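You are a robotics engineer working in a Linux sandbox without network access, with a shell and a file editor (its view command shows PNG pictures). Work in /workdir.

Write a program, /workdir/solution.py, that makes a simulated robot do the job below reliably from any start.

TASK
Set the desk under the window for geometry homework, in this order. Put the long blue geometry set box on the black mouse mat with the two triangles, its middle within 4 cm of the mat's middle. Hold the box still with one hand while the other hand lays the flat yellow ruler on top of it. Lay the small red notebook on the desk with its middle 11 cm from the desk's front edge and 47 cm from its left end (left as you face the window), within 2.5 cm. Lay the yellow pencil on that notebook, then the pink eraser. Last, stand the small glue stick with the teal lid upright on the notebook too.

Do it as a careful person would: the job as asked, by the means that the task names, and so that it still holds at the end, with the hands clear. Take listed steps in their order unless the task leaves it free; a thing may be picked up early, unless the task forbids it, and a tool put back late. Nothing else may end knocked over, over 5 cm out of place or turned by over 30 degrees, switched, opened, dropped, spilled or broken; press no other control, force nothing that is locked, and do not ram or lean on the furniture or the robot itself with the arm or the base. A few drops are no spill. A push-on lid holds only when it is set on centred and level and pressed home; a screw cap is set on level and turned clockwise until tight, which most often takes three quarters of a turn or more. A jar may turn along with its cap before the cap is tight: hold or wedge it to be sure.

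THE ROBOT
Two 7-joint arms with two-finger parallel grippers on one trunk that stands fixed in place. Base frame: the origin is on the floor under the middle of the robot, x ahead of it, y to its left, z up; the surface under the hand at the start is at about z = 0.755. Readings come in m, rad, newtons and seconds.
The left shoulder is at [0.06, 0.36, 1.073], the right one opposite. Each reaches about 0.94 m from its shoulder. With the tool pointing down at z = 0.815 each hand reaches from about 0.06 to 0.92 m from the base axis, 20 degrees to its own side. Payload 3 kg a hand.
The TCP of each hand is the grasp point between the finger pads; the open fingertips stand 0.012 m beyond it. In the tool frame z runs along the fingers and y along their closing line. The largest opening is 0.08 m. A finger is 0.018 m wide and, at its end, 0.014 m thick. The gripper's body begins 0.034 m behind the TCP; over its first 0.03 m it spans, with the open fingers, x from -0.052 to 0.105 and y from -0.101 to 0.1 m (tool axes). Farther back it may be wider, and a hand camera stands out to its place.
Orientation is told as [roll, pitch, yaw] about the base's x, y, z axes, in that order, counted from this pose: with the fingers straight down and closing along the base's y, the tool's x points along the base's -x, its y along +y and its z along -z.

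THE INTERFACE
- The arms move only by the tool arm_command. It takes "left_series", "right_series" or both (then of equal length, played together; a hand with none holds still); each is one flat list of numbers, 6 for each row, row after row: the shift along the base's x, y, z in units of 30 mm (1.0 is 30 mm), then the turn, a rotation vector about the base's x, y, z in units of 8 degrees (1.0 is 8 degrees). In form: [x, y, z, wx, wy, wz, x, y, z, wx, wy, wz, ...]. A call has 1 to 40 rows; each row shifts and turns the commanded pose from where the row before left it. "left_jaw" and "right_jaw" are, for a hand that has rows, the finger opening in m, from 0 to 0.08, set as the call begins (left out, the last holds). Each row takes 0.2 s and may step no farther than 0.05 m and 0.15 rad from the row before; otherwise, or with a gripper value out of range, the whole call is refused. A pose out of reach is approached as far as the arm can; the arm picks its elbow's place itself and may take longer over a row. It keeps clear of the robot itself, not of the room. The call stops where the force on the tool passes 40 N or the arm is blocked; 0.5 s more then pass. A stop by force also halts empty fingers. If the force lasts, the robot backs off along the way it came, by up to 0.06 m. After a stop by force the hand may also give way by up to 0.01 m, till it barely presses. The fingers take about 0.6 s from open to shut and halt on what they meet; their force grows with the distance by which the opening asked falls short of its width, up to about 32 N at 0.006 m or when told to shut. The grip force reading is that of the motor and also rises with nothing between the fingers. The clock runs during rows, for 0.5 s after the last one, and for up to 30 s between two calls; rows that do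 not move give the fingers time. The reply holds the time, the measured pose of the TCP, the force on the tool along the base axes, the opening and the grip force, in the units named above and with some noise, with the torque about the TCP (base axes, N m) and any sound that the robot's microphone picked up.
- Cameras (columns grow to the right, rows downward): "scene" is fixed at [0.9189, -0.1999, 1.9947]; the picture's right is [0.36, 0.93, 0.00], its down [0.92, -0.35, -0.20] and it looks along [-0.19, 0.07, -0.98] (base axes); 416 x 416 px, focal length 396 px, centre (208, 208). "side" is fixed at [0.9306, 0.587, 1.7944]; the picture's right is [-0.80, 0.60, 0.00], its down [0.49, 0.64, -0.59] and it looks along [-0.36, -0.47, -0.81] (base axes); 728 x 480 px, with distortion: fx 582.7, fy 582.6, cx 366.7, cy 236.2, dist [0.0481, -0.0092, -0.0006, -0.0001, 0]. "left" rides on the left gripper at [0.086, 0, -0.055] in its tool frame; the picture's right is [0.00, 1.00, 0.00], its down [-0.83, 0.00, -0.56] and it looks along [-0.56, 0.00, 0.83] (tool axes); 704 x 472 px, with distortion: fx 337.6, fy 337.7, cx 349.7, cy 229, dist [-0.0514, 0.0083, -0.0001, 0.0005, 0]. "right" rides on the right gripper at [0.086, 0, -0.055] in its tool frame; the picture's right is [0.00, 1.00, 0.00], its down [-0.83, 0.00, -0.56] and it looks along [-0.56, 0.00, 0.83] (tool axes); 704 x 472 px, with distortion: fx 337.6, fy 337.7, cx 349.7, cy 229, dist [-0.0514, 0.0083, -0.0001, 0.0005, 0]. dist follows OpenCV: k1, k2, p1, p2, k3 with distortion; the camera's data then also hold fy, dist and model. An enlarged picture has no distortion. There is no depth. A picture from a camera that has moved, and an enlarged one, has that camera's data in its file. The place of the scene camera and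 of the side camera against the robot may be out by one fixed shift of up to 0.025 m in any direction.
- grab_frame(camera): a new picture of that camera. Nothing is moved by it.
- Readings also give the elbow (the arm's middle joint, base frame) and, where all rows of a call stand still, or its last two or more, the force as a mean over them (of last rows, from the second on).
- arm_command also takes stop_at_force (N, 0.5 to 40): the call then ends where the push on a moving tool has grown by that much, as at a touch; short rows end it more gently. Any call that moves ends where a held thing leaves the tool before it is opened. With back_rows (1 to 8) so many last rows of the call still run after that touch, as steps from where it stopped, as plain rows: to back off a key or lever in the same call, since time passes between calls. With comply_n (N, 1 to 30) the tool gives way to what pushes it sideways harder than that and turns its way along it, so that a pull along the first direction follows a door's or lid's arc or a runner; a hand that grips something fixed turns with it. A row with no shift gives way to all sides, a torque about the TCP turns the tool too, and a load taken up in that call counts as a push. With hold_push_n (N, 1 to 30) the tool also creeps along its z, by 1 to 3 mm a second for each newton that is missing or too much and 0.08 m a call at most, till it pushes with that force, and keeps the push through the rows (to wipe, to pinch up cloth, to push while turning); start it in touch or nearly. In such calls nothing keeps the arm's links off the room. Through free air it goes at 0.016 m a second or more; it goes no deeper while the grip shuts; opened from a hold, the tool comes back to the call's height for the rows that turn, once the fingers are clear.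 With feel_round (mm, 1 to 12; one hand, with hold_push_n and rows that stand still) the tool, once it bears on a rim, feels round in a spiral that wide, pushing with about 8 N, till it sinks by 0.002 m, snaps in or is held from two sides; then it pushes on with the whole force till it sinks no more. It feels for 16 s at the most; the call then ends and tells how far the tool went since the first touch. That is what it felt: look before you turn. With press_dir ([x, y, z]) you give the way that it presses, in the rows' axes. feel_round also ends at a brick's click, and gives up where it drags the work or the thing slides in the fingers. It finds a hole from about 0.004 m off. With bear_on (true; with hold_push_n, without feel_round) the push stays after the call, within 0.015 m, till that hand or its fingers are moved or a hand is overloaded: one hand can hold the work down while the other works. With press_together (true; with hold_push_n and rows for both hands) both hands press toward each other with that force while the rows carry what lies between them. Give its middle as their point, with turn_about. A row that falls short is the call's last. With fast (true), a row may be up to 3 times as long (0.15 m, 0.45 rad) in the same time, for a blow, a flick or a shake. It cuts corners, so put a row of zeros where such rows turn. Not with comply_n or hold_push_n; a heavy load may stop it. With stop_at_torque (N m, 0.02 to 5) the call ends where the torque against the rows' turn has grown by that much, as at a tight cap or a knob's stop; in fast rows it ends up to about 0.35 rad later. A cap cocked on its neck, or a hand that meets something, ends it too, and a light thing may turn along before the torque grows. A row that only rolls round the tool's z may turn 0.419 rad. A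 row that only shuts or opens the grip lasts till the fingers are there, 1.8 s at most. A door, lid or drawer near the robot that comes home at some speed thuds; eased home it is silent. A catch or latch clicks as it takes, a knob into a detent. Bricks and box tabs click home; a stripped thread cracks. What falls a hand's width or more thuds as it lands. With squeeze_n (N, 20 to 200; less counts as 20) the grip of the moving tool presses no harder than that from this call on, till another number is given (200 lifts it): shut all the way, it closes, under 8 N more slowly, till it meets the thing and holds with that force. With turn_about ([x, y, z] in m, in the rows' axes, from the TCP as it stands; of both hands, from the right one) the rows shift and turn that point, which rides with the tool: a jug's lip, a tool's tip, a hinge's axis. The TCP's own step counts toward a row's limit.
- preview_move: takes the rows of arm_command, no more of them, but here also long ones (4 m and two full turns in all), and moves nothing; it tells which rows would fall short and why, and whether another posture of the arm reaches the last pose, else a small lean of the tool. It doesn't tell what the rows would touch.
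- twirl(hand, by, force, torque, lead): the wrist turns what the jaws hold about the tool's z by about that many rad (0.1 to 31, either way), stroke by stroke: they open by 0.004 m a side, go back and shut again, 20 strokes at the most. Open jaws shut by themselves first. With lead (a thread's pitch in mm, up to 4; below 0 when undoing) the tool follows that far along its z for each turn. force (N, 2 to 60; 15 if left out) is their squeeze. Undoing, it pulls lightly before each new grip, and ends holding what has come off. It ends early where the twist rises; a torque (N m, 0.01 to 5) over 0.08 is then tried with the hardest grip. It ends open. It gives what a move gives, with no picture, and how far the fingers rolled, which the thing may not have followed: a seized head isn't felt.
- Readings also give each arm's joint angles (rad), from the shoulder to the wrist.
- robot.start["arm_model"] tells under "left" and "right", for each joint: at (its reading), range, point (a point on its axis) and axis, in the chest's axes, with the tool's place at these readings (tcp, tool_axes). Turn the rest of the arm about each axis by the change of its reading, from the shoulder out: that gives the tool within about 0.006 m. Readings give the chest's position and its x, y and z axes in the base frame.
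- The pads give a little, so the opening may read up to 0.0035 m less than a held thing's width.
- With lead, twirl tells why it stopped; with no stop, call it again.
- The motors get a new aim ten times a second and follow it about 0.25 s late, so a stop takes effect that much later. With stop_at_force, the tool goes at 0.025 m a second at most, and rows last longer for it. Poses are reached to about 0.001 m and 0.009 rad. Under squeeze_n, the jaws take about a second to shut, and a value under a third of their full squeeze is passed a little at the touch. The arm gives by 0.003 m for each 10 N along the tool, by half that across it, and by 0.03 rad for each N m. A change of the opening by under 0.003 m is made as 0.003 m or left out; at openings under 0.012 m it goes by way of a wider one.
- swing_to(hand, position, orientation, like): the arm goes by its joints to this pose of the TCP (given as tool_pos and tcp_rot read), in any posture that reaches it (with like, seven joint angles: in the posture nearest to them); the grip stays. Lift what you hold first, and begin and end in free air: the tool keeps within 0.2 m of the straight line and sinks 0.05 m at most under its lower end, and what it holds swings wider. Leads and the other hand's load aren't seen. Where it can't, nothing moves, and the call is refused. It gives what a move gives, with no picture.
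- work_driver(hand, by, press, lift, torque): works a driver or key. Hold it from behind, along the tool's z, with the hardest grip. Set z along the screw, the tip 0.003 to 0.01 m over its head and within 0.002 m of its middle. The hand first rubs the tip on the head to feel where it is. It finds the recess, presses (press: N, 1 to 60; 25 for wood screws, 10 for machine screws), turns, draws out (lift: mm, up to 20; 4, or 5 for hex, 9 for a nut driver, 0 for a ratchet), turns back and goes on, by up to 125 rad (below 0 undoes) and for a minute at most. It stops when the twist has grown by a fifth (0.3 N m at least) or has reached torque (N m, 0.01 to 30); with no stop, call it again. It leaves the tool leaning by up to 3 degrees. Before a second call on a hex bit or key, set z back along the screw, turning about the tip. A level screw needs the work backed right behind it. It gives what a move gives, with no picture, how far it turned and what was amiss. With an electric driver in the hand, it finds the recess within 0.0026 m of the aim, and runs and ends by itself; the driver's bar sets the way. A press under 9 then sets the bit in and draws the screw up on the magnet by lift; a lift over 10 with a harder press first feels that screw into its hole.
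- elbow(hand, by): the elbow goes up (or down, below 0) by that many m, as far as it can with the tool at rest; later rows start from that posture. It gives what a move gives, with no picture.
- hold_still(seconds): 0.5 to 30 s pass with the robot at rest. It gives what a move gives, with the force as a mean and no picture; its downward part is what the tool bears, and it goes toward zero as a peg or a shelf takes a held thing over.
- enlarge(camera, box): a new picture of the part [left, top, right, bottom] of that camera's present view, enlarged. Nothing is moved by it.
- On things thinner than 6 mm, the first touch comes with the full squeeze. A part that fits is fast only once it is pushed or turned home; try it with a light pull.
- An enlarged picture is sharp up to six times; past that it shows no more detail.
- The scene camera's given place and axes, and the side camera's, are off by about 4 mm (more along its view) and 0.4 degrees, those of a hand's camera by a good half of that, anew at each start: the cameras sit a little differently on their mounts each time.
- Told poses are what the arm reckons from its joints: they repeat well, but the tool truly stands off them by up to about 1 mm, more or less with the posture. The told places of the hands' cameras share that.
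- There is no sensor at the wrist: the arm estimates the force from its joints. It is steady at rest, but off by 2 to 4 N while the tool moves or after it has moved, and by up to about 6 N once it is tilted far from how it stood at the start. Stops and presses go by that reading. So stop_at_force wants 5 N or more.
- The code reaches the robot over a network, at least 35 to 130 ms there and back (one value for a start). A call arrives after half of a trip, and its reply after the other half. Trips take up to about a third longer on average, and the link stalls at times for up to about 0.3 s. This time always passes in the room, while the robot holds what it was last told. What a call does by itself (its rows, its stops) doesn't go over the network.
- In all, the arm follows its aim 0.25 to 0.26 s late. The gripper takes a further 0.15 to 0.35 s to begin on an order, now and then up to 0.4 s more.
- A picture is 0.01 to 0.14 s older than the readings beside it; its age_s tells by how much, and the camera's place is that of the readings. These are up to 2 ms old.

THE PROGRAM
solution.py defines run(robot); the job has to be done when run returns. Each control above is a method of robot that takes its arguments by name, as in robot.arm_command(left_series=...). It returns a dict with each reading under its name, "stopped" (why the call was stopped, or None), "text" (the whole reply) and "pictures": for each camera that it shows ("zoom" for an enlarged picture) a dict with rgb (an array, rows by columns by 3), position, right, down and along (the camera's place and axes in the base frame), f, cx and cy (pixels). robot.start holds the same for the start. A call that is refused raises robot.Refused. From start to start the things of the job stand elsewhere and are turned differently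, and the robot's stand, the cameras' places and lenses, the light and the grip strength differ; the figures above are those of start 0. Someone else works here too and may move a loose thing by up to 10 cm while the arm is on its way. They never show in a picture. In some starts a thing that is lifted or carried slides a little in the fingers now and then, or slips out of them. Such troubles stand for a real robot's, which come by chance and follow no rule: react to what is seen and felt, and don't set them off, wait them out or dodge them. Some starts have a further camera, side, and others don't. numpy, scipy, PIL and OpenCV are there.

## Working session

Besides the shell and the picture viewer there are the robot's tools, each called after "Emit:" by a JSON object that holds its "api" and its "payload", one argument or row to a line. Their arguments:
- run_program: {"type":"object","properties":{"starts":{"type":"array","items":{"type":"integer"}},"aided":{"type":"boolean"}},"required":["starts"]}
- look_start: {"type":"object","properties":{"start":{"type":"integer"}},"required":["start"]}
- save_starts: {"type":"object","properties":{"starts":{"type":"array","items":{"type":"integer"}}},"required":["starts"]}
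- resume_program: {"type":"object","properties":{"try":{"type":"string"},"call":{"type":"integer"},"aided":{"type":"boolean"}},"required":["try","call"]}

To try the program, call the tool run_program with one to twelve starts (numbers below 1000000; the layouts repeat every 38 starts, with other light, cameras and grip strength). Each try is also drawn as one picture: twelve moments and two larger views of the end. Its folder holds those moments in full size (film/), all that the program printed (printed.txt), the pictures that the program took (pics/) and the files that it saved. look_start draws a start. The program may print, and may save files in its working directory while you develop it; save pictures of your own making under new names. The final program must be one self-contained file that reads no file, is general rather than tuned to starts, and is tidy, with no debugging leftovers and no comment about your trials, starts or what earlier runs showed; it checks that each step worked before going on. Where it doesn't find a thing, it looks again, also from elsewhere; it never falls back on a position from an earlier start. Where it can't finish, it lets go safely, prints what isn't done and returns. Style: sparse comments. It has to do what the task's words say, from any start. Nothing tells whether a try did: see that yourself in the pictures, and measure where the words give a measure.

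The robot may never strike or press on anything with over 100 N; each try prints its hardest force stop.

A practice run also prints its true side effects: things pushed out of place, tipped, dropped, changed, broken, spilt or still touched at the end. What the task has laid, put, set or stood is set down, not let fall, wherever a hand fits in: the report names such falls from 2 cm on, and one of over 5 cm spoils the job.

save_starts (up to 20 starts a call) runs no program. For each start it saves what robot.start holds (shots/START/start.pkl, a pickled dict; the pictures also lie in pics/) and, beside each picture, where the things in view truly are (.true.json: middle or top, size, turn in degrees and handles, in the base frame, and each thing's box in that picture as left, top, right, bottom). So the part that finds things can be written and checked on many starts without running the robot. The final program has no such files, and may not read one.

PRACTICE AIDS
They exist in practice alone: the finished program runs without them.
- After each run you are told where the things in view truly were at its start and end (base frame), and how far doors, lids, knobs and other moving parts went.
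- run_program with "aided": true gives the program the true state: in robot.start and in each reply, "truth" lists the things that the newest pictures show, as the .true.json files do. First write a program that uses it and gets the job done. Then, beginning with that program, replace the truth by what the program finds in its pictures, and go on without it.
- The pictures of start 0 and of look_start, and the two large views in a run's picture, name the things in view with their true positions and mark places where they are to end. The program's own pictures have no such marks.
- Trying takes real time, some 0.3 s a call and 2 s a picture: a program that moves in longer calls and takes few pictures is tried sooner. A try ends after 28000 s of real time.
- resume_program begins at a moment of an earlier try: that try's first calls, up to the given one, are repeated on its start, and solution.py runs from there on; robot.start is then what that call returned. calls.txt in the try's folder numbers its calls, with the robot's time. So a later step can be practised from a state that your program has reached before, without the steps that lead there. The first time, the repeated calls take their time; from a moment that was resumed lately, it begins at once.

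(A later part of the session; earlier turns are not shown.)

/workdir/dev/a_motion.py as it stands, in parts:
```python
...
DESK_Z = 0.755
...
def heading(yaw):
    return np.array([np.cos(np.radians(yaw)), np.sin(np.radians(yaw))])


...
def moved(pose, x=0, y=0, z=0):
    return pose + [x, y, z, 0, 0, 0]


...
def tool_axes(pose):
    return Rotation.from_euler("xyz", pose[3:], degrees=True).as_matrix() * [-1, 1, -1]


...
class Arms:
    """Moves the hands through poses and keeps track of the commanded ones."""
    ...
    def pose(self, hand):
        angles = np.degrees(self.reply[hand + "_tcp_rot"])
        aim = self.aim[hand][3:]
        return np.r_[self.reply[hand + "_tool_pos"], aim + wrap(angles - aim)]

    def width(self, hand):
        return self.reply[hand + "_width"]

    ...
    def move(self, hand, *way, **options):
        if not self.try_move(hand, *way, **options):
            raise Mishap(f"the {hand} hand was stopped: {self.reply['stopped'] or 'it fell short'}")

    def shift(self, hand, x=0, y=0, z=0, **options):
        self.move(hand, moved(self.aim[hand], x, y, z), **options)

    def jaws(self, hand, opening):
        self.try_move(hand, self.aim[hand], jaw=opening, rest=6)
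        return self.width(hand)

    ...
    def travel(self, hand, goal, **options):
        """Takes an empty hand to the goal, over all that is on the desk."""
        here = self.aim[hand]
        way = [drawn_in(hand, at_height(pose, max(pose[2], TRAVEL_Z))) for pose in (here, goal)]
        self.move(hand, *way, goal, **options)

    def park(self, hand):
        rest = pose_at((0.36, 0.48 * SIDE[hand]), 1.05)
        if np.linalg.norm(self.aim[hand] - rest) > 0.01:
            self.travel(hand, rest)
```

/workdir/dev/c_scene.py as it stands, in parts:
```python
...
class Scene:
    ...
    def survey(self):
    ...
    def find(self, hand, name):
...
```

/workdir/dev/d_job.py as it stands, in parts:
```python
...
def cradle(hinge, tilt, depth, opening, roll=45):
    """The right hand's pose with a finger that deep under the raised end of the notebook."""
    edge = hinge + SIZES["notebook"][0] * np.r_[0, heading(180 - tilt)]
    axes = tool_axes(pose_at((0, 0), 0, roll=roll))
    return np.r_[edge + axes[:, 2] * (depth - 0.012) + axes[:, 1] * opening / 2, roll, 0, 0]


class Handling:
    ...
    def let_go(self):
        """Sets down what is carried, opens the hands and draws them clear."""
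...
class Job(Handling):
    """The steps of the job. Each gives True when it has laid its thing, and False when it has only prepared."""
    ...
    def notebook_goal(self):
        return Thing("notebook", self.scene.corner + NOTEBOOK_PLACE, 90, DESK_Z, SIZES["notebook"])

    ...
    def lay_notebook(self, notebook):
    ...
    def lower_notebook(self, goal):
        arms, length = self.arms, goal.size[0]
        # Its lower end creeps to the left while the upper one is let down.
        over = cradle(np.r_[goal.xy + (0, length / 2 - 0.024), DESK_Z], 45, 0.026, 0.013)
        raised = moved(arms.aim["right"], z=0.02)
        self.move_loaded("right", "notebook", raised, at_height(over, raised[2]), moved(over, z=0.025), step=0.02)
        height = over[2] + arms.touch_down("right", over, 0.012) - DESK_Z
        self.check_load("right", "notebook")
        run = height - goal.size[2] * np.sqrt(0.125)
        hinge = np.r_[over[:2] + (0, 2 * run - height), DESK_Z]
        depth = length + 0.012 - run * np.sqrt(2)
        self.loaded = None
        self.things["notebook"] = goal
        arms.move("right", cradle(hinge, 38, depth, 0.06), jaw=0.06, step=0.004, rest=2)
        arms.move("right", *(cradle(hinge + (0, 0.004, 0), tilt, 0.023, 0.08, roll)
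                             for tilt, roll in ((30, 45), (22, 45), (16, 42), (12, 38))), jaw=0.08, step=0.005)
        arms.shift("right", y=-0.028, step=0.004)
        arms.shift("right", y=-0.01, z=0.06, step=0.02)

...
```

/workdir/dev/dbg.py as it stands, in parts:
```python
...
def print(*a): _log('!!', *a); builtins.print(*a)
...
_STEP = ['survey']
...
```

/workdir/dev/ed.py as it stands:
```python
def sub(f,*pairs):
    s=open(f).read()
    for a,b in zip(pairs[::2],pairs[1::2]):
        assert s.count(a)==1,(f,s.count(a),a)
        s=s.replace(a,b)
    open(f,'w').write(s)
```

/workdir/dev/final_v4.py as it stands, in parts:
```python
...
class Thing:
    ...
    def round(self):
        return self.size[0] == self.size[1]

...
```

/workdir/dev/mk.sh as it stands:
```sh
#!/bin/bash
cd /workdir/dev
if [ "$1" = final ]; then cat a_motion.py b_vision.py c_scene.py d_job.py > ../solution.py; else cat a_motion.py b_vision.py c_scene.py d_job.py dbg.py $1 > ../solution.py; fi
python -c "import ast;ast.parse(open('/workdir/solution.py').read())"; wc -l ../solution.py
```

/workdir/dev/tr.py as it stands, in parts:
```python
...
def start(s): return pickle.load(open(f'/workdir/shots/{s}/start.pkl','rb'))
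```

View /workdir/runs/035_start2025/pics/088_left.png

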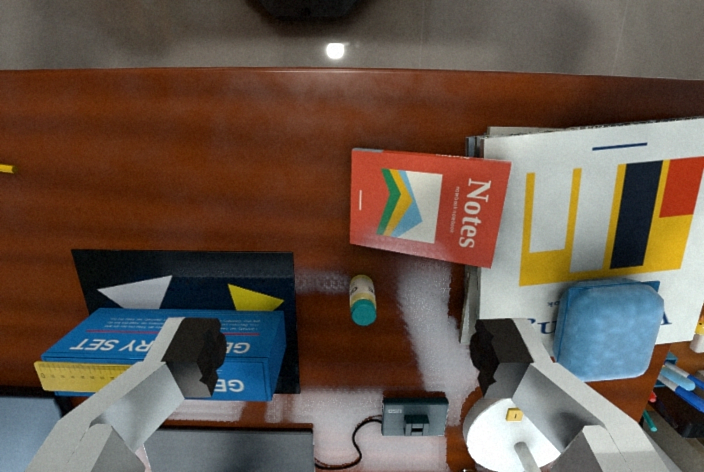

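```bash
cd /workdir; cat > solution.py <<'EOF'
def run(robot):
    print("\n".join(l for l in robot.start["text"].split("\n") if not l.startswith(("left_", "chest"))))
    r = robot.grab_frame(camera="side")
    print([t for t in r.get("truth", []) if t["name"] == "notebook"])
    robot.grab_frame(camera="right")
EOF
for d in 011_start5 016_start8 022_start1012 031_start1043 035_start2014; do echo $d; cat runs/$d/printed.txt | head -8; ls runs/$d; done; grep -n -B8 -A12 "notebook slipped" runs/016_start8/log.txt runs/011_start5/log.txt | cut -c1-260 | head -70
```

```text
011_start5
Trying again: the box slipped out.
Trying again: the box has moved.
Trying again: the notebook slipped out.
Trying again: the eraser slipped out.
The desk is set.
calls.txt
data.pkl
film
film.png
log.txt
pics
printed.txt
solution.py
016_start8
Trying again: the box slipped out.
Trying again: the ruler may have moved.
Trying again: the notebook slipped out.
Trying again: the glue slipped out.
The desk is set.
calls.txt
data.pkl
film
film.png
log.txt
pics
printed.txt
solution.py
022_start1012
Trying again: the box may have moved.
Trying again: the box may have moved.
Trying again: the notebook slipped out.
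The desk is set.
calls.txt
film
film.png
pics
printed.txt
solution.py
031_start1043
Trying again: the notebook slipped out.
Trying again: the notebook slipped out.
Trying again: the eraser slipped out.
The desk is set.
calls.txt
film
film.png
pics
printed.txt
solution.py
035_start2014
Trying again: the notebook slipped out.
The desk is set.
calls.txt
film
film.png
pics
printed.txt
solution.py
runs/016_start8/log.txt-148- 172.0    park/travel left [0.3597, 0.4791, 1.0508] [-0.0, -0.0, 0.0] F [0.4, 1.3, 0.6] w 0.0801 0.0 
runs/016_start8/log.txt-149- 179.0    scoop/travel right [0.6722, 0.185, 0.8172] [45.0, 0.0, 0.0] F [-3.2, 0.6, -0.9] w 0.0749 0.1 
runs/016_start8/log.txt-150- 181.3    lay_notebook/scoop right [0.673, 0.2243, 0.817] [45.0, 0.0, 0.0] F [-1.2, 0.3, -0.1] w 0.0749 0.1 
runs/016_start8/log.txt-151- 185.1    lay_notebook/scoop right [0.6719, 0.266, 0.9179] [45.0, 0.0, 0.0] F [-0.4, 0.2, 0.6] w 0.0752 0.3 
runs/016_start8/log.txt-152- 187.9    lay_notebook/scoop right [0.6728, 0.244, 0.8967] [45.0, -0.0, 0.0] F [-0.3, 0.7, -1.1] w 0.0157 0.1 
runs/016_start8/log.txt-153- 189.8    clasp/jaws right [0.6726, 0.2447, 0.8962] [45.0, -0.0, -0.0] F [0.1, 0.4, -0.7] w 0.0133 16.7 
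runs/016_start8/log.txt-154- 193.8    lower_notebook/move_loaded right [0.6459, 0.0246, 0.8736] [45.0, 0.0, 0.0] F [-0.2, 0.9, -0.9] w 0.0129 18.8 
runs/016_start8/log.txt-155- 197.1    lower_notebook/touch_down right [0.6461, 0.0247, 0.8365] [45.0, 0.0, 0.0] F [1.6, 0.8, 0.2] w 0.008 0.1  STOP row 14 (right hand): the held thing left the tool; the commanded pose is now the measured one err [0.0, -0.0, 0.
runs/016_start8/log.txt:156: 197.1 !! Trying again: the notebook slipped out.
runs/016_start8/log.txt-157- 199.5    let_go/jaws right [0.6461, 0.0247, 0.8366] [45.0, 0.0, 0.0] F [1.6, 0.8, 0.2] w 0.0241 0.0 
runs/016_start8/log.txt-158- 201.4    see_to/let_go right [0.6463, -0.0042, 0.9296] [45.0, 0.0, 0.0] F [0.8, -0.4, 0.7] w 0.0241 0.0 
runs/016_start8/log.txt-159- 201.4 == step notebook 2
runs/016_start8/log.txt-160- 205.4    park/travel right [0.3589, -0.4808, 1.0494] [-0.0, 0.0, 0.0] F [-2.9, 1.3, -1.0] w 0.0241 0.1 
runs/016_start8/log.txt-161- 209.3    view/travel left [0.6356, 0.0244, 1.0164] [0.0, 15.0, 0.0] F [1.0, 1.5, 0.3] w 0.0801 0.0 
runs/016_start8/log.txt-162- 209.3    truth notebook [0.669, 0.263, 0.81] -> [0.642, 0.091, 0.762] yaw 0.0 tilt 0
runs/016_start8/log.txt-163- 209.3 pic 24 look_notebook left
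runs/016_start8/log.txt-164- 209.3      spot notebook [0.643, 0.089] 91 z0.755 err [1.0, -2.0] dz 0 q 0.88 x1.82
runs/016_start8/log.txt-165- 210.9    view/travel left [0.633, 0.0889, 0.9713] [-0.0, 15.0, 0.0] F [-0.1, 0.3, -0.1] w 0.0801 0.1 
runs/016_start8/log.txt-166- 210.9 pic 25 look_notebook left
runs/016_start8/log.txt-167- 210.9      spot notebook [0.644, 0.09] 91 z0.755 err [2.0, -1.0] dz 0 q 0.79 x1.64
runs/016_start8/log.txt-168- 210.9      spot box [0.717, 0.003] 185 z0.755 err [-85.0, 76.0] dz -3 q 0.25 x0.60
--
runs/011_start5/log.txt-138- 155.0      spot glue [0.841, 0.21] -32 z0.755 err [131.0, 80.0] dz 0 q 0.39 x0.64
runs/011_start5/log.txt-139- 158.3    park/travel left [0.3586, 0.479, 1.0502] [-0.0, 0.0, -0.0] F [-2.1, 1.0, 0.8] w 0.0799 0.0 
runs/011_start5/log.txt-140- 165.3    scoop/travel right [0.6166, 0.1903, 0.816] [45.0, 0.0, -0.0] F [2.1, 2.7, 3.4] w 0.0749 0.0 
runs/011_start5/log.txt-141- 167.7    lay_notebook/scoop right [0.6169, 0.2302, 0.816] [45.0, 0.0, -0.0] F [1.5, 2.3, 2.9] w 0.0749 0.0 
runs/011_start5/log.txt-142- 171.5    lay_notebook/scoop right [0.6165, 0.2721, 0.9172] [45.0, 0.0, -0.0] F [1.8, 3.8, 1.8] w 0.0752 0.2 
runs/011_start5/log.txt-143- 174.5    lay_notebook/scoop right [0.6168, 0.2501, 0.896] [45.0, 0.0, -0.0] F [1.9, 4.6, 4.1] w 0.0139 18.6 
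runs/011_start5/log.txt-144- 176.5    scoop/jaws right [0.6165, 0.2499, 0.8959] [46.0, 0.0, -0.0] F [1.7, 4.6, 4.5] w 0.0139 18.3 
runs/011_start5/log.txt-145- 180.2    lower_notebook/move_loaded right [0.5927, 0.0269, 0.8969] [45.0, 0.0, 0.0] F [1.0, 3.8, 3.4] w 0.0 0.1  STOP row 16 (right hand): the held thing left the tool; the commanded pose is now the measured one err [-0.001, 0.0, 0
runs/011_start5/log.txt:146: 180.2 !! Trying again: the notebook slipped out.
runs/011_start5/log.txt-147- 182.6    let_go/jaws right [0.5929, 0.0268, 0.8972] [45.0, 0.0, 0.0] F [0.6, 3.4, 2.4] w 0.0201 0.2 
runs/011_start5/log.txt-148- 183.6    see_to/let_go right [0.5927, 0.0267, 0.9292] [45.0, 0.0, 0.0] F [1.4, 2.5, 2.4] w 0.0201 0.0 
runs/011_start5/log.txt-149- 187.6    park/travel right [0.3585, -0.4802, 1.0498] [1.0, 0.0, 0.0] F [0.6, -0.3, 0.7] w 0.0201 0.1 
runs/011_start5/log.txt-150- 191.4    view/travel left [0.5826, 0.0254, 1.0159] [-0.0, 15.0, -0.0] F [0.8, -0.7, 1.6] w 0.0799 0.1 
runs/011_start5/log.txt-151- 191.4    truth notebook [0.618, 0.265, 0.81] -> [0.609, 0.051, 0.762] yaw 2.0 tilt 0
runs/011_start5/log.txt-152- 191.4 pic 22 look_notebook left
runs/011_start5/log.txt-153- 191.4      spot notebook [0.609, 0.05] 92 z0.755 err [0.0, -1.0] dz 0 q 0.96 x2.01
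runs/011_start5/log.txt-154- 195.6    drag/travel left [0.607, 0.0678, 0.8005] [-0.0, 0.0, 1.0] F [-3.4, 0.0, 2.1] w 0.0399 0.0 
runs/011_start5/log.txt-155- 198.3    drag/touch_down left [0.6069, 0.0692, 0.7807] [-0.0, 0.0, 1.0] F [-0.4, 0.1, 2.1] w 0.0399 0.1  STOP row 10 (left hand): touch; the commanded pose now l err [-0.002, -0.0, 0.005, -0.115, 0.115, -0.29]
runs/011_start5/log.txt-156- 199.7    lay_notebook/drag left [0.5924, 0.0851, 0.7806] [-0.0, 0.0, -0.0] F [0.4, -1.1, 3.2] w 0.0399 0.0 
runs/011_start5/log.txt-157- 200.7    lay_notebook/drag left [0.5917, 0.0853, 0.8184] [-0.0, 0.0, -0.0] F [-1.8, 0.8, 0.1] w 0.0399 0.1 
runs/011_start5/log.txt-158- 202.5    view/travel left [0.5849, 0.0652, 0.9702] [-0.0, 15.0, -0.0] F [-0.8, 2.6, 0.9] w 0.0799 0.1 
```

Emit:
{"api": "resume_program", "payload": {
  "try": "035_start2025",
  "call": 63,
  "aided": true
}}

```text
start 2025: the program ran to its end; ended at 163 s after 2 calls; force stops 0; side effects: book was dropped, not set down; notebook was let fall 7 cm into its place; picture: runs/036_start2025/film.png
truly, at the start (base frame, m): geometry set box middle [0.6, -0.31, 0.797], turned -90.0 degrees; mouse mat middle [0.72, -0.07, 0.756], turned -90.0 degrees; ruler middle [0.57, -0.078, 0.756], turned 113.0 degrees; notebook middle [0.56, 0.368, 0.81], turned 1.0 degrees; window desk top [0.74, -0.05, 0.755], turned -90.0 degrees; pencil middle [0.519, -0.317, 0.758], turned -98.0 degrees; big pink eraser middle [0.573, -0.53, 0.764], turned 62.0 degrees; glue stick middle [0.66, 0.13, 0.78], turned -90.0 degrees; glue stick lid middle [0.66, 0.13, 0.812], turned -90.0 degrees; workbook middle [0.599, 0.363, 0.798], turned -83.0 degrees; earphone case middle [0.67, 0.365, 0.828], turned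 -85.0 degrees; workbook middle [0.597, 0.367, 0.789], turned -84.0 degrees; workbook middle [0.602, 0.362, 0.781], turned -90.0 degrees; workbook middle [0.6, 0.366, 0.774], turned -86.0 degrees; workbook middle [0.603, 0.365, 0.767], turned -86.0 degrees; workbook middle [0.602, 0.363, 0.759], turned -83.0 degrees
truly, at the end (base frame, m): geometry set box middle [0.718, -0.069, 0.8], turned -90.0 degrees; mouse mat middle [0.72, -0.07, 0.756], turned -90.0 degrees; ruler middle [0.717, -0.106, 0.844], turned 90.0 degrees; notebook middle [0.558, 0.183, 0.789], turned 0.0 degrees; window desk top [0.74, -0.05, 0.755], turned -90.0 degrees; pencil middle [0.519, -0.317, 0.758], turned -98.0 degrees; big pink eraser middle [0.573, -0.53, 0.764], turned 62.0 degrees; glue stick middle [0.66, 0.13, 0.78], turned -90.0 degrees; glue stick lid middle [0.66, 0.13, 0.812], turned -90.0 degrees; workbook middle [0.599, 0.363, 0.798], turned -83.0 degrees; workbook middle [0.597, 0.367, 0.789], turned -84.0 degrees; workbook middle [0.602, 0.362, 0.781], turned -90.0 degrees; earphone case middle [0.67, 0.365, 0.828], turned -85.0 degrees; workbook middle [0.6, 0.366, 0.774], turned -86.0 degrees; workbook middle [0.603, 0.365, 0.767], turned -86.0 degrees; workbook middle [0.602, 0.363, 0.759], turned -83.0 degrees
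truly, parts that move: desk lamp head turns from 0 (shut) to 50 (open) degrees: 0.1 at the start, 0.1 to 0.1 on the way, 0.1 at the end; monitor power key slides from 0 (shut) to 2 (open) mm: -0 at the start, -0 to -0 on the way, -0 at the end; grey laptop lid turns from 0 (shut) to 110 (open) degrees: -0 at the start, -0 to -0 on the way, -0 at the end; desk lamp key slides from 0 (shut) to 2 (open) mm: -0 at the start, -0 to -0 on the way, -0 at the end; hand fan rotor turns from 0 (shut) to 360 (open) degrees: -0 at the start, -0 to -0 on the way, -0 at the end
clock: 162.5
right_tool_pos: [0.5549, 0.112, 0.9165]
right_tcp_rot: [0.79, -0.003, 0.0]
right_wrist_force: [0.4, -0.2, 1.3]
right_mean force: [0.39, -0.18, 1.29]
right_torque: [-0.1, -0.07, 0.08]
right_width: 0.0203
right_finger_force: 0.1
right_joint angles: [0.236, 0.545, 0.529, 1.941, 1.051, 0.403, -0.295]
right_elbow: [0.2691, -0.267, 1.3061]
right joints allow a turn about the tool's z of: [2.443, -4.712]
[{'name': 'notebook', 'centre': [0.558, 0.183, 0.789], 'size': [0.097, 0.139, 0.013], 'yaw': 0.0, 'tilt': 22, 'foot_top_z': [0.755, 0.823]}]
```

Emit:
{"api": "resume_program", "payload": {
  "try": "035_start2025",
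  "call": 62,
  "aided": true
}}

```text
start 2025: the program ran to its end; ended at 161 s after 2 calls; force stops 0; side effects: book was dropped, not set down; notebook was let fall 7 cm into its place; picture: runs/037_start2025/film.png
truly, at the start (base frame, m): geometry set box middle [0.6, -0.31, 0.797], turned -90.0 degrees; mouse mat middle [0.72, -0.07, 0.756], turned -90.0 degrees; ruler middle [0.57, -0.078, 0.756], turned 113.0 degrees; notebook middle [0.56, 0.368, 0.81], turned 1.0 degrees; window desk top [0.74, -0.05, 0.755], turned -90.0 degrees; pencil middle [0.519, -0.317, 0.758], turned -98.0 degrees; big pink eraser middle [0.573, -0.53, 0.764], turned 62.0 degrees; glue stick middle [0.66, 0.13, 0.78], turned -90.0 degrees; glue stick lid middle [0.66, 0.13, 0.812], turned -90.0 degrees; workbook middle [0.599, 0.363, 0.798], turned -83.0 degrees; earphone case middle [0.67, 0.365, 0.828], turned -85.0 degrees; workbook middle [0.597, 0.367, 0.789], turned -84.0 degrees; workbook middle [0.602, 0.362, 0.781], turned -90.0 degrees; workbook middle [0.6, 0.366, 0.774], turned -86.0 degrees; workbook middle [0.603, 0.365, 0.767], turned -86.0 degrees; workbook middle [0.602, 0.363, 0.759], turned -83.0 degrees
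truly, at the end (base frame, m): geometry set box middle [0.718, -0.069, 0.8], turned -90.0 degrees; mouse mat middle [0.72, -0.07, 0.756], turned -90.0 degrees; ruler middle [0.717, -0.106, 0.844], turned 90.0 degrees; notebook middle [0.558, 0.183, 0.789], turned 0.0 degrees; window desk top [0.74, -0.05, 0.755], turned -90.0 degrees; pencil middle [0.519, -0.317, 0.758], turned -98.0 degrees; big pink eraser middle [0.573, -0.53, 0.764], turned 62.0 degrees; glue stick middle [0.66, 0.13, 0.78], turned -90.0 degrees; glue stick lid middle [0.66, 0.13, 0.812], turned -90.0 degrees; workbook middle [0.599, 0.363, 0.798], turned -83.0 degrees; workbook middle [0.597, 0.367, 0.789], turned -84.0 degrees; workbook middle [0.602, 0.362, 0.781], turned -90.0 degrees; earphone case middle [0.67, 0.365, 0.828], turned -85.0 degrees; workbook middle [0.6, 0.366, 0.774], turned -86.0 degrees; workbook middle [0.603, 0.365, 0.767], turned -86.0 degrees; workbook middle [0.602, 0.363, 0.759], turned -83.0 degrees
truly, parts that move: desk lamp head turns from 0 (shut) to 50 (open) degrees: 0.1 at the start, 0.1 to 0.1 on the way, 0.1 at the end; monitor power key slides from 0 (shut) to 2 (open) mm: -0 at the start, -0 to -0 on the way, -0 at the end; grey laptop lid turns from 0 (shut) to 110 (open) degrees: -0 at the start, -0 to -0 on the way, -0 at the end; desk lamp key slides from 0 (shut) to 2 (open) mm: -0 at the start, -0 to -0 on the way, -0 at the end; hand fan rotor turns from 0 (shut) to 360 (open) degrees: -0 at the start, -0 to -0 on the way, -0 at the end
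clock: 160.5
right_tool_pos: [0.5547, 0.1122, 0.9164]
right_tcp_rot: [0.791, -0.003, 0.002]
right_wrist_force: [0.5, 0.6, 1.7]
right_torque: [-0.09, 0.01, 0.13]
right_width: 0.0041
right_finger_force: 0.1
right_joint angles: [0.237, 0.545, 0.527, 1.941, 1.049, 0.403, -0.293]
right_elbow: [0.2691, -0.267, 1.3061]
right joints allow a turn about the tool's z of: [2.443, -4.712]
stopped in row 10 (right hand): the held thing left the tool; the commanded pose is now the measured one
[{'name': 'notebook', 'centre': [0.558, 0.183, 0.789], 'size': [0.097, 0.139, 0.013], 'yaw': 0.0, 'tilt': 22, 'foot_top_z': [0.755, 0.823]}]
```

Emit:
{"api": "resume_program", "payload": {
  "try": "035_start2025",
  "call": 61,
  "aided": true
}}

```text
start 2025: the program ran to its end; ended at 158 s after 2 calls; force stops 0; side effects: book tipped; book is still touched; picture: runs/038_start2025/film.png
truly, at the start (base frame, m): geometry set box middle [0.6, -0.31, 0.797], turned -90.0 degrees; mouse mat middle [0.72, -0.07, 0.756], turned -90.0 degrees; ruler middle [0.57, -0.078, 0.756], turned 113.0 degrees; notebook middle [0.56, 0.368, 0.81], turned 1.0 degrees; window desk top [0.74, -0.05, 0.755], turned -90.0 degrees; pencil middle [0.519, -0.317, 0.758], turned -98.0 degrees; big pink eraser middle [0.573, -0.53, 0.764], turned 62.0 degrees; glue stick middle [0.66, 0.13, 0.78], turned -90.0 degrees; glue stick lid middle [0.66, 0.13, 0.812], turned -90.0 degrees; workbook middle [0.599, 0.363, 0.798], turned -83.0 degrees; earphone case middle [0.67, 0.365, 0.828], turned -85.0 degrees; workbook middle [0.597, 0.367, 0.789], turned -84.0 degrees; workbook middle [0.602, 0.362, 0.781], turned -90.0 degrees; workbook middle [0.6, 0.366, 0.774], turned -86.0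 degrees; workbook middle [0.603, 0.365, 0.767], turned -86.0 degrees; workbook middle [0.602, 0.363, 0.759], turned -83.0 degrees
truly, at the end (base frame, m): geometry set box middle [0.718, -0.069, 0.8], turned -90.0 degrees; mouse mat middle [0.72, -0.07, 0.756], turned -90.0 degrees; ruler middle [0.717, -0.106, 0.844], turned 90.0 degrees; notebook middle [0.57, 0.304, 0.852], turned 0.0 degrees; window desk top [0.74, -0.05, 0.755], turned -90.0 degrees; pencil middle [0.519, -0.317, 0.758], turned -98.0 degrees; big pink eraser middle [0.573, -0.53, 0.764], turned 62.0 degrees; glue stick middle [0.66, 0.13, 0.78], turned -90.0 degrees; workbook middle [0.599, 0.363, 0.798], turned -83.0 degrees; workbook middle [0.597, 0.367, 0.789], turned -84.0 degrees; workbook middle [0.602, 0.362, 0.781], turned -90.0 degrees; earphone case middle [0.67, 0.365, 0.828], turned -85.0 degrees; workbook middle [0.6, 0.366, 0.774], turned -86.0 degrees; glue stick lid middle [0.66, 0.13, 0.812], turned -90.0 degrees; workbook middle [0.603, 0.365, 0.767], turned -86.0 degrees; workbook middle [0.602, 0.363, 0.759], turned -83.0 degrees
truly, parts that move: desk lamp head turns from 0 (shut) to 50 (open) degrees: 0.1 at the start, 0.1 to 0.1 on the way, 0.1 at the end; monitor power key slides from 0 (shut) to 2 (open) mm: -0 at the start, -0 to -0 on the way, -0 at the end; grey laptop lid turns from 0 (shut) to 110 (open) degrees: -0 at the start, -0 to -0 on the way, -0 at the end; desk lamp key slides from 0 (shut) to 2 (open) mm: -0 at the start, -0 to -0 on the way, -0 at the end; hand fan rotor turns from 0 (shut) to 360 (open) degrees: -0 at the start, -0 to -0 on the way, -0 at the end
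clock: 157.6
right_tool_pos: [0.5705, 0.2507, 0.8966]
right_tcp_rot: [0.796, -0.002, 0.004]
right_wrist_force: [-0.6, -0.3, 1.7]
right_mean force: [-0.58, -0.36, 1.67]
right_torque: [0.15, 0.01, 0.14]
right_width: 0.0136
right_finger_force: 18.7
right_joint angles: [0.552, 0.84, 0.382, 1.499, 0.826, 0.387, 0.023]
right_elbow: [0.2881, -0.184, 1.2271]
right joints allow a turn about the tool's z of: [2.094, -4.712]
[{'name': 'notebook', 'centre': [0.57, 0.303, 0.852], 'size': [0.097, 0.139, 0.013], 'yaw': 0.0, 'tilt': 39, 'foot_top_z': [0.803, 0.901]}]
```

```bash
cd /workdir; cp dev/final_v4.py solution.py
python - <<'EOF'
import re,glob,numpy as np
rows=[]
for f in sorted(glob.glob('runs/*/log.txt')):
    t=open(f).read()
    for m in re.finditer(r'lower_notebook/touch_down right \[([^\]]*)\].*? w ([\d.]+)',t):
        z=float(m.group(1).split(',')[2]); h=z-.755; run=h-.013*np.sqrt(.125); d=.139+.012-run*np.sqrt(2)
        rows.append((f.split('/')[1],round(d*1e3,1),m.group(2)))
print(len(rows)); print([ (a[:3]+a[9:],b) for a,b,c in rows])
EOF
for d in 022_start1012 031_start1043 035_start2014 035_start2018; do echo $d; python - <<EOF
L=[l.split() for l in open('runs/$d/calls.txt')]
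t=[float(l[1]) for l in L]; 
print([(int(l[0]), 'P' if l[3]=='grab_frame' else round(t[i]-t[i-1],1)) for i,l in enumerate(L) if 52<int(l[0])<92])
EOF
done
```

```text
51
[('0090', np.float64(12.1)), ('0102', np.float64(11.0)), ('0105', np.float64(14.1)), ('01110', np.float64(17.5)), ('0116', np.float64(16.4)), ('0117', np.float64(15.9)), ('0119', np.float64(15.8)), ('01211', np.float64(15.4)), ('01212', np.float64(18.3)), ('0128', np.float64(15.5)), ('0129', np.float64(16.9)), ('0140', np.float64(20.0)), ('01512', np.float64(20.9)), ('0157', np.float64(40.8)), ('01613', np.float64(38.7)), ('01614', np.float64(17.2)), ('01615', np.float64(17.5)), ('01616', np.float64(20.0)), ('01617', np.float64(12.8)), ('0168', np.float64(42.2)), ('01718', np.float64(20.6)), ('01719', np.float64(16.2)), ('01721', np.float64(14.2)), ('01722', np.float64(14.9)), ('01723', np.float64(14.5)), ('01724', np.float64(14.9)), ('01725', np.float64(16.1)), ('01726', np.float64(16.8)), ('01727', np.float64(16.2)), ('01728', np.float64(15.5)), ('0181', np.float64(16.2)), ('01829', np.float64(18.1)), ('0183', np.float64(19.6)), ('01831', np.float64(18.1)), ('01832', np.float64(19.8)), ('01833', np.float64(12.0)), ('01834', np.float64(18.3)), ('01835', np.float64(19.5)), ('01836', np.float64(15.7)), ('0184', np.float64(17.5)), ('02021', np.float64(15.1)), ('02023', np.float64(13.8)), ('02025', np.float64(16.9)), ('02029', np.float64(19.6)), ('02032', np.float64(19.5)), ('02035', np.float64(18.6)), ('02121', np.float64(42.0)), ('02125', np.float64(16.4)), ('02129', np.float64(20.3)), ('0231012', np.float64(14.7)), ('0231017', np.float64(16.8))]
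022_start1012
[(53, 4.0), (54, 3.4), (55, 2.8), (56, 3.6), (57, 1.5), (58, 2.3), (59, 1.3), (60, 1.5), (61, 2.4), (62, 1.2), (63, 4.4), (64, 3.9), (65, 'P'), (66, 4.9), (67, 2.9), (68, 'P'), (69, 3.9), (70, 4.2), (71, 5.2), (72, 1.0), (73, 1.8), (74, 'P'), (75, 3.2), (76, 7.8), (77, 2.4), (78, 3.8), (79, 2.9), (80, 2.0), (81, 3.4), (82, 2.4), (83, 1.4), (84, 4.2), (85, 3.4), (86, 'P'), (87, 1.6), (88, 'P'), (89, 4.2), (90, 4.5), (91, 2.4)]
031_start1043
[(53, 1.0), (54, 1.7), (55, 'P'), (56, 3.6), (57, 6.7), (58, 2.4), (59, 3.7), (60, 2.9), (61, 1.9), (62, 1.4), (63, 2.3), (64, 1.4), (65, 4.4), (66, 3.2), (67, 'P'), (68, 1.6), (69, 'P'), (70, 4.2), (71, 5.0), (72, 1.6), (73, 0.9), (74, 1.8), (75, 'P'), (76, 3.8), (77, 7.0), (78, 2.5), (79, 3.7), (80, 2.8), (81, 1.9), (82, 2.0), (83, 2.4), (84, 1.3), (85, 4.4), (86, 3.1), (87, 'P'), (88, 1.6), (89, 'P'), (90, 3.7), (91, 7.2)]
035_start2014
[(53, 1.0), (54, 1.7), (55, 'P'), (56, 3.2), (57, 6.8), (58, 2.3), (59, 3.8), (60, 2.7), (61, 2.0), (62, 4.0), (63, 2.4), (64, 1.5), (65, 3.8), (66, 3.7), (67, 'P'), (68, 4.7), (69, 4.4), (70, 1.5), (71, 1.1), (72, 1.8), (73, 'P'), (74, 4.7), (75, 3.8), (76, 'P'), (77, 7.5), (78, 'P'), (79, 'P'), (80, 3.8), (81, 3.2), (82, 2.3), (83, 4.6), (84, 2.1), (85, 1.1), (86, 4.2), (87, 'P'), (88, 4.4), (89, 'P'), (90, 5.8), (91, 'P')]
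035_start2018
[(53, 1.1), (54, 1.8), (55, 'P'), (56, 3.7), (57, 6.8), (58, 2.4), (59, 3.9), (60, 2.9), (61, 2.0), (62, 4.1), (63, 3.0), (64, 1.5), (65, 3.4), (66, 2.1), (67, 1.4), (68, 4.0), (69, 3.5), (70, 'P'), (71, 4.1), (72, 3.3), (73, 'P'), (74, 6.9), (75, 'P'), (76, 'P'), (77, 4.0), (78, 3.0), (79, 2.5), (80, 4.6), (81, 2.4), (82, 1.3), (83, 4.2), (84, 'P'), (85, 3.5), (86, 'P'), (87, 6.4), (88, 'P'), (89, 'P'), (90, 4.3), (91, 3.1)]
```

```bash
cd /workdir/dev; cat > exp_head.py <<'EOF'


def nb_truth(robot, arms, tag):
    r = robot.grab_frame(camera="scene")
    c = [t for t in r.get("truth", []) if t["name"] == "notebook"]
    if not c:
        print(tag, "unseen"); return None
    t = c[0]; p = arms.pose("right"); ax = tool_axes(p)
    cen = np.array(t["centre"]); u = np.r_[0, heading(180 - t["tilt"])]
    end = cen + 0.0695 * u; low = cen - 0.0695 * u
    print(f"{tag:10s} tilt {t['tilt']} yaw {t['yaw']} lowend y {low[1]:.3f} foot {t['foot_top_z'][0]} depth {((p[:3] - end) @ ax[:, 2] + .012) * 1e3:.0f}"
          f" w {arms.width('right'):.4f} F {arms.reply['right_wrist_force']} tcp {np.round(p[:3], 3).tolist()} {p[3]:.0f} {arms.reply['stopped'] or ''}")
    return t
EOF
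cat > exp1.py <<'EOF'


def run(robot):
    arms = Arms(robot)
    t = nb_truth(robot, arms, "start")
    hinge = np.array([t["centre"][0], t["centre"][1] + .0695, .803])
    under = moved(cradle(hinge, 0, 0.024, 0.075), z=-0.004)
    arms.move("right", under, step=0.005, stop_at_force=8)
    nb_truth(robot, arms, "under")
    for a, b in ((0, 9), (12, 21), (24, 33), (36, 45)):
        arms.move("right", *(cradle(hinge, tilt, 0.026, 0.075) for tilt in range(a, b + 1, 3)), step=0.01)
        nb_truth(robot, arms, f"tilt{b}")
    robot.grab_frame(camera="side"); robot.grab_frame(camera="right")
    arms.move("right", cradle(hinge, 45, 0.026, 0.013), step=0.003, jaw=0)
    nb_truth(robot, arms, "closed")
    arms.jaws("right", 0)
    nb_truth(robot, arms, "clasp")
    arms.shift("right", z=.02)
    nb_truth(robot, arms, "lifted")
EOF
cat a_motion.py b_vision.py c_scene.py d_job.py exp_head.py exp1.py > ../solution.py
```

```text
(no output)
```

Emit:
{"api": "resume_program", "payload": {
  "try": "035_start2025",
  "call": 57,
  "aided": true
}}

```text
start 2025: the program ran to its end; ended at 164 s after 19 calls; force stops 0; side effects: book tipped; book is still touched; picture: runs/039_start2025/film.png
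truly, at the start (base frame, m): geometry set box middle [0.6, -0.31, 0.797], turned -90.0 degrees; mouse mat middle [0.72, -0.07, 0.756], turned -90.0 degrees; ruler middle [0.57, -0.078, 0.756], turned 113.0 degrees; notebook middle [0.56, 0.368, 0.81], turned 1.0 degrees; window desk top [0.74, -0.05, 0.755], turned -90.0 degrees; pencil middle [0.519, -0.317, 0.758], turned -98.0 degrees; big pink eraser middle [0.573, -0.53, 0.764], turned 62.0 degrees; glue stick middle [0.66, 0.13, 0.78], turned -90.0 degrees; glue stick lid middle [0.66, 0.13, 0.812], turned -90.0 degrees; workbook middle [0.599, 0.363, 0.798], turned -83.0 degrees; earphone case middle [0.67, 0.365, 0.828], turned -85.0 degrees; workbook middle [0.597, 0.367, 0.789], turned -84.0 degrees; workbook middle [0.602, 0.362, 0.781], turned -90.0 degrees; workbook middle [0.6, 0.366, 0.774], turned -86.0 degrees; workbook middle [0.603, 0.365, 0.767], turned -86.0 degrees; workbook middle [0.602, 0.363, 0.759], turned -83.0 degrees
truly, at the end (base frame, m): geometry set box middle [0.718, -0.069, 0.8], turned -90.0 degrees; mouse mat middle [0.72, -0.07, 0.756], turned -90.0 degrees; ruler middle [0.717, -0.106, 0.844], turned 90.0 degrees; notebook middle [0.571, 0.3, 0.867], turned 0.0 degrees; window desk top [0.74, -0.05, 0.755], turned -90.0 degrees; pencil middle [0.519, -0.317, 0.758], turned -98.0 degrees; big pink eraser middle [0.573, -0.53, 0.764], turned 62.0 degrees; glue stick middle [0.66, 0.13, 0.78], turned -90.0 degrees; workbook middle [0.599, 0.363, 0.798], turned -83.0 degrees; workbook middle [0.597, 0.367, 0.789], turned -84.0 degrees; earphone case middle [0.67, 0.365, 0.828], turned -85.0 degrees; workbook middle [0.602, 0.362, 0.781], turned -90.0 degrees; glue stick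 lid middle [0.66, 0.13, 0.812], turned -90.0 degrees; workbook middle [0.6, 0.366, 0.774], turned -86.0 degrees; workbook middle [0.603, 0.365, 0.767], turned -86.0 degrees; workbook middle [0.602, 0.363, 0.759], turned -83.0 degrees
truly, parts that move: desk lamp head turns from 0 (shut) to 50 (open) degrees: 0.1 at the start, 0.1 to 0.1 on the way, 0.1 at the end; monitor power key slides from 0 (shut) to 2 (open) mm: -0 at the start, -0 to -0 on the way, -0 at the end; grey laptop lid turns from 0 (shut) to 110 (open) degrees: -0 at the start, -0 to -0 on the way, -0 at the end; desk lamp key slides from 0 (shut) to 2 (open) mm: -0 at the start, -0 to -0 on the way, -0 at the end; hand fan rotor turns from 0 (shut) to 360 (open) degrees: -0 at the start, -0 to -0 on the way, -0 at the end
start      tilt 0 yaw -1.0 lowend y 0.337 foot 0.803 depth 4 w 0.0751 F [1.1, 0.7, 0.0] tcp [0.57, 0.193, 0.818] 45 
under      tilt 0 yaw -1.0 lowend y 0.337 foot 0.803 depth 33 w 0.0751 F [0.7, -0.2, 1.3] tcp [0.571, 0.232, 0.816] 45 
tilt9      tilt 7 yaw -1.0 lowend y 0.338 foot 0.803 depth 27 w 0.0751 F [0.6, 0.4, 1.7] tcp [0.571, 0.236, 0.841] 45 
tilt21     tilt 19 yaw -1.0 lowend y 0.340 foot 0.803 depth 27 w 0.0751 F [0.4, 1.7, -0.1] tcp [0.571, 0.243, 0.868] 45 
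tilt33     tilt 31 yaw -1.0 lowend y 0.344 foot 0.803 depth 24 w 0.0751 F [-0.9, 0.9, 0.4] tcp [0.571, 0.256, 0.895] 45 
tilt45     tilt 42 yaw -1.0 lowend y 0.350 foot 0.803 depth 20 w 0.0751 F [-0.4, 0.9, 0.6] tcp [0.57, 0.275, 0.918] 45 
closed     tilt 40 yaw 0.0 lowend y 0.357 foot 0.803 depth 14 w 0.0142 F [-0.8, -0.4, 3.3] tcp [0.571, 0.252, 0.896] 45 
clasp      tilt 39 yaw 0.0 lowend y 0.358 foot 0.803 depth 14 w 0.0139 F [-0.6, -0.3, 3.4] tcp [0.571, 0.252, 0.896] 45 
lifted     tilt 45 yaw 0.0 lowend y 0.349 foot 0.813 depth 13 w 0.0133 F [0.0, 2.2, 0.5] tcp [0.571, 0.252, 0.915] 45
```

```bash
cd /workdir/dev; cat > exp1.py <<'EOF'


def run(robot):
    arms = Arms(robot)
    t = nb_truth(robot, arms, "start")
    D = 0.034
    hinge = np.array([t["centre"][0], t["centre"][1] + .0695, .803])
    under = moved(cradle(hinge, 0, D - .004, 0.08), z=-0.004)
    arms.move("right", under, step=0.005, stop_at_force=8, jaw=.08)
    nb_truth(robot, arms, "under")
    robot.grab_frame(camera="right")
    for a, b in ((0, 9), (12, 21), (24, 33)):
        arms.move("right", *(cradle(hinge, tilt, D, 0.08) for tilt in range(a, b + 1, 3)), step=0.01)
        nb_truth(robot, arms, f"tilt{b}")
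    arms.jaws("right", 0)
    nb_truth(robot, arms, "clasp")
    robot.grab_frame(camera="right")
    arms.shift("right", z=.02)
    nb_truth(robot, arms, "lifted")
EOF
cat a_motion.py b_vision.py c_scene.py d_job.py exp_head.py exp1.py > ../solution.py
```

```text
(no output)
```

Emit:
{"api": "resume_program", "payload": {
  "try": "035_start2025",
  "call": 57,
  "aided": true
}}

```text
start 2025: the program ran to its end; ended at 161 s after 15 calls; force stops 0; side effects: book tipped; book is still touched; picture: runs/040_start2025/film.png
truly, at the start (base frame, m): geometry set box middle [0.6, -0.31, 0.797], turned -90.0 degrees; mouse mat middle [0.72, -0.07, 0.756], turned -90.0 degrees; ruler middle [0.57, -0.078, 0.756], turned 113.0 degrees; notebook middle [0.56, 0.368, 0.81], turned 1.0 degrees; window desk top [0.74, -0.05, 0.755], turned -90.0 degrees; pencil middle [0.519, -0.317, 0.758], turned -98.0 degrees; big pink eraser middle [0.573, -0.53, 0.764], turned 62.0 degrees; glue stick middle [0.66, 0.13, 0.78], turned -90.0 degrees; glue stick lid middle [0.66, 0.13, 0.812], turned -90.0 degrees; workbook middle [0.599, 0.363, 0.798], turned -83.0 degrees; earphone case middle [0.67, 0.365, 0.828], turned -85.0 degrees; workbook middle [0.597, 0.367, 0.789], turned -84.0 degrees; workbook middle [0.602, 0.362, 0.781], turned -90.0 degrees; workbook middle [0.6, 0.366, 0.774], turned -86.0 degrees; workbook middle [0.603, 0.365, 0.767], turned -86.0 degrees; workbook middle [0.602, 0.363, 0.759], turned -83.0 degrees
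truly, at the end (base frame, m): geometry set box middle [0.718, -0.069, 0.8], turned -90.0 degrees; mouse mat middle [0.72, -0.07, 0.756], turned -90.0 degrees; ruler middle [0.717, -0.106, 0.844], turned 90.0 degrees; notebook middle [0.571, 0.305, 0.869], turned 0.0 degrees; window desk top [0.74, -0.05, 0.755], turned -90.0 degrees; pencil middle [0.519, -0.317, 0.758], turned -98.0 degrees; big pink eraser middle [0.573, -0.53, 0.764], turned 62.0 degrees; glue stick middle [0.66, 0.13, 0.78], turned -90.0 degrees; workbook middle [0.599, 0.362, 0.798], turned -83.0 degrees; workbook middle [0.597, 0.367, 0.789], turned -84.0 degrees; earphone case middle [0.67, 0.365, 0.828], turned -85.0 degrees; workbook middle [0.602, 0.362, 0.781], turned -90.0 degrees; workbook middle [0.6, 0.366, 0.774], turned -86.0 degrees; workbook middle [0.603, 0.365, 0.767], turned -86.0 degrees; workbook middle [0.602, 0.363, 0.759], turned -83.0 degrees; glue stick lid middle [0.66, 0.13, 0.812], turned -90.0 degrees
start      tilt 0 yaw -1.0 lowend y 0.337 foot 0.803 depth 4 w 0.0751 F [1.1, 0.7, 0.0] tcp [0.57, 0.193, 0.818] 45 
under      tilt 0 yaw -1.0 lowend y 0.337 foot 0.803 depth 38 w 0.0800 F [0.5, -0.6, 1.5] tcp [0.57, 0.239, 0.814] 45 
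tilt9      tilt 4 yaw -1.0 lowend y 0.337 foot 0.803 depth 31 w 0.0800 F [0.2, 1.3, 0.9] tcp [0.57, 0.243, 0.836] 45 
tilt21     tilt 17 yaw -1.0 lowend y 0.341 foot 0.803 depth 31 w 0.0800 F [0.4, -0.4, 0.1] tcp [0.57, 0.25, 0.865] 45 
tilt33     tilt 30 yaw -1.0 lowend y 0.346 foot 0.803 depth 29 w 0.0800 F [0.8, 0.3, 0.2] tcp [0.57, 0.264, 0.892] 45 
clasp      tilt 41 yaw 0.0 lowend y 0.359 foot 0.803 depth 23 w 0.0142 F [0.3, 0.9, 2.6] tcp [0.571, 0.263, 0.892] 45 
lifted     tilt 45 yaw 0.0 lowend y 0.354 foot 0.815 depth 22 w 0.0133 F [-0.2, 0.1, -0.2] tcp [0.57, 0.264, 0.911] 45
```

```bash
cd /workdir/dev; sed -i 's/D = 0.034/D = 0.04/; s/(24, 33))/(24, 36))/' exp1.py
cat a_motion.py b_vision.py c_scene.py d_job.py exp_head.py exp1.py > ../solution.py
```

```text
(no output)
```

Emit:
{"api": "resume_program", "payload": {
  "try": "035_start2025",
  "call": 57,
  "aided": true
}}

```text
start 2025: the program ran to its end; ended at 161 s after 15 calls; force stops 0; side effects: book tipped; book is still touched; picture: runs/041_start2025/film.png
truly, at the start (base frame, m): geometry set box middle [0.6, -0.31, 0.797], turned -90.0 degrees; mouse mat middle [0.72, -0.07, 0.756], turned -90.0 degrees; ruler middle [0.57, -0.078, 0.756], turned 113.0 degrees; notebook middle [0.56, 0.368, 0.81], turned 1.0 degrees; window desk top [0.74, -0.05, 0.755], turned -90.0 degrees; pencil middle [0.519, -0.317, 0.758], turned -98.0 degrees; big pink eraser middle [0.573, -0.53, 0.764], turned 62.0 degrees; glue stick middle [0.66, 0.13, 0.78], turned -90.0 degrees; glue stick lid middle [0.66, 0.13, 0.812], turned -90.0 degrees; workbook middle [0.599, 0.363, 0.798], turned -83.0 degrees; earphone case middle [0.67, 0.365, 0.828], turned -85.0 degrees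; workbook middle [0.597, 0.367, 0.789], turned -84.0 degrees; workbook middle [0.602, 0.362, 0.781], turned -90.0 degrees; workbook middle [0.6, 0.366, 0.774], turned -86.0 degrees; workbook middle [0.603, 0.365, 0.767], turned -86.0 degrees; workbook middle [0.602, 0.363, 0.759], turned -83.0 degrees
truly, at the end (base frame, m): geometry set box middle [0.718, -0.069, 0.8], turned -90.0 degrees; mouse mat middle [0.72, -0.07, 0.756], turned -90.0 degrees; ruler middle [0.717, -0.106, 0.844], turned 90.0 degrees; notebook middle [0.569, 0.312, 0.871], turned 0.0 degrees; window desk top [0.74, -0.05, 0.755], turned -90.0 degrees; pencil middle [0.519, -0.317, 0.758], turned -98.0 degrees; big pink eraser middle [0.573, -0.53, 0.764], turned 62.0 degrees; glue stick middle [0.66, 0.13, 0.78], turned -90.0 degrees; workbook middle [0.599, 0.362, 0.798], turned -83.0 degrees; workbook middle [0.597, 0.367, 0.789], turned -84.0 degrees; earphone case middle [0.67, 0.365, 0.828], turned -85.0 degrees; workbook middle [0.602, 0.362, 0.781], turned -90.0 degrees; workbook middle [0.6, 0.366, 0.774], turned -86.0 degrees; workbook middle [0.603, 0.365, 0.767], turned -86.0 degrees; workbook middle [0.602, 0.363, 0.759], turned -83.0 degrees; glue stick lid middle [0.66, 0.13, 0.812], turned -90.0 degrees
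start      tilt 0 yaw -1.0 lowend y 0.337 foot 0.803 depth 4 w 0.0751 F [1.1, 0.7, 0.0] tcp [0.57, 0.193, 0.818] 45 
under      tilt 0 yaw 0.0 lowend y 0.340 foot 0.803 depth 41 w 0.0800 F [0.9, -1.0, 1.2] tcp [0.57, 0.242, 0.81] 45 
tilt9      tilt 3 yaw 0.0 lowend y 0.340 foot 0.803 depth 32 w 0.0800 F [0.6, 1.6, 0.6] tcp [0.57, 0.247, 0.833] 45 
tilt21     tilt 15 yaw 0.0 lowend y 0.345 foot 0.803 depth 32 w 0.0800 F [0.7, -0.3, 0.2] tcp [0.57, 0.254, 0.861] 45 
tilt36     tilt 31 yaw 0.0 lowend y 0.352 foot 0.803 depth 31 w 0.0800 F [-0.1, -1.0, 1.2] tcp [0.571, 0.272, 0.893] 45 
clasp      tilt 43 yaw 0.0 lowend y 0.365 foot 0.803 depth 24 w 0.0139 F [-0.2, 0.0, 4.1] tcp [0.57, 0.272, 0.894] 45 
lifted     tilt 45 yaw 0.0 lowend y 0.361 foot 0.817 depth 23 w 0.0133 F [0.3, -0.4, -0.3] tcp [0.57, 0.271, 0.913] 45
```

```bash
cd /workdir/dev; cp d_job.py d_job_v4.py; python - <<'EOF'
from ed import sub
sub('d_job.py',
'''        under = moved(cradle(hinge, 0, 0.024, 0.075), z=-0.004)
        arms.park("left")
        arms.travel("right", moved(under, y=-0.04), jaw=0.075, step=0.03)
        arms.move("right", under, step=0.005, stop_at_force=8)
        arms.move("right", *(cradle(hinge, tilt, 0.026, 0.075) for tilt in range(0, 46, 3)), step=0.01)
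        arms.move("right", cradle(hinge, 45, 0.026, 0.013), step=0.003, jaw=0)
''',
'''        under = moved(cradle(hinge, 0, 0.03, 0.08), z=-0.004)
        arms.park("left")
        arms.travel("right", moved(under, y=-0.046), jaw=0.08, step=0.03)
        arms.move("right", under, step=0.005, stop_at_force=8)
        # The lower finger raises it the rest of the way to 45 degrees as the jaws shut.
        arms.move("right", *(cradle(hinge, tilt, 0.034, 0.08) for tilt in range(0, 37, 3)), step=0.01)
''',
'length / 2 - 0.024), DESK_Z]', 'length / 2 - 0.018), DESK_Z]')
EOF
cat > only_nb.py <<'EOF'

def run(robot):
    try:
        job = Job(robot); job.scene.survey(); _STEP[0] = 'notebook'
        for k in range(5):
            try:
                g = job.scene.find('left', 'notebook')
                if g.z < .76:
                    print('laid off', np.round((g.xy - job.notebook_goal().xy) * 1e3), round(g.yaw)); break
                job.lay_notebook(g)
            except Mishap as m:
                print(m); job.let_go()
    except Exception: print(traceback.format_exc()[-900:])
EOF
./mk.sh only_nb.py
```

```text
1212 ../solution.py
```

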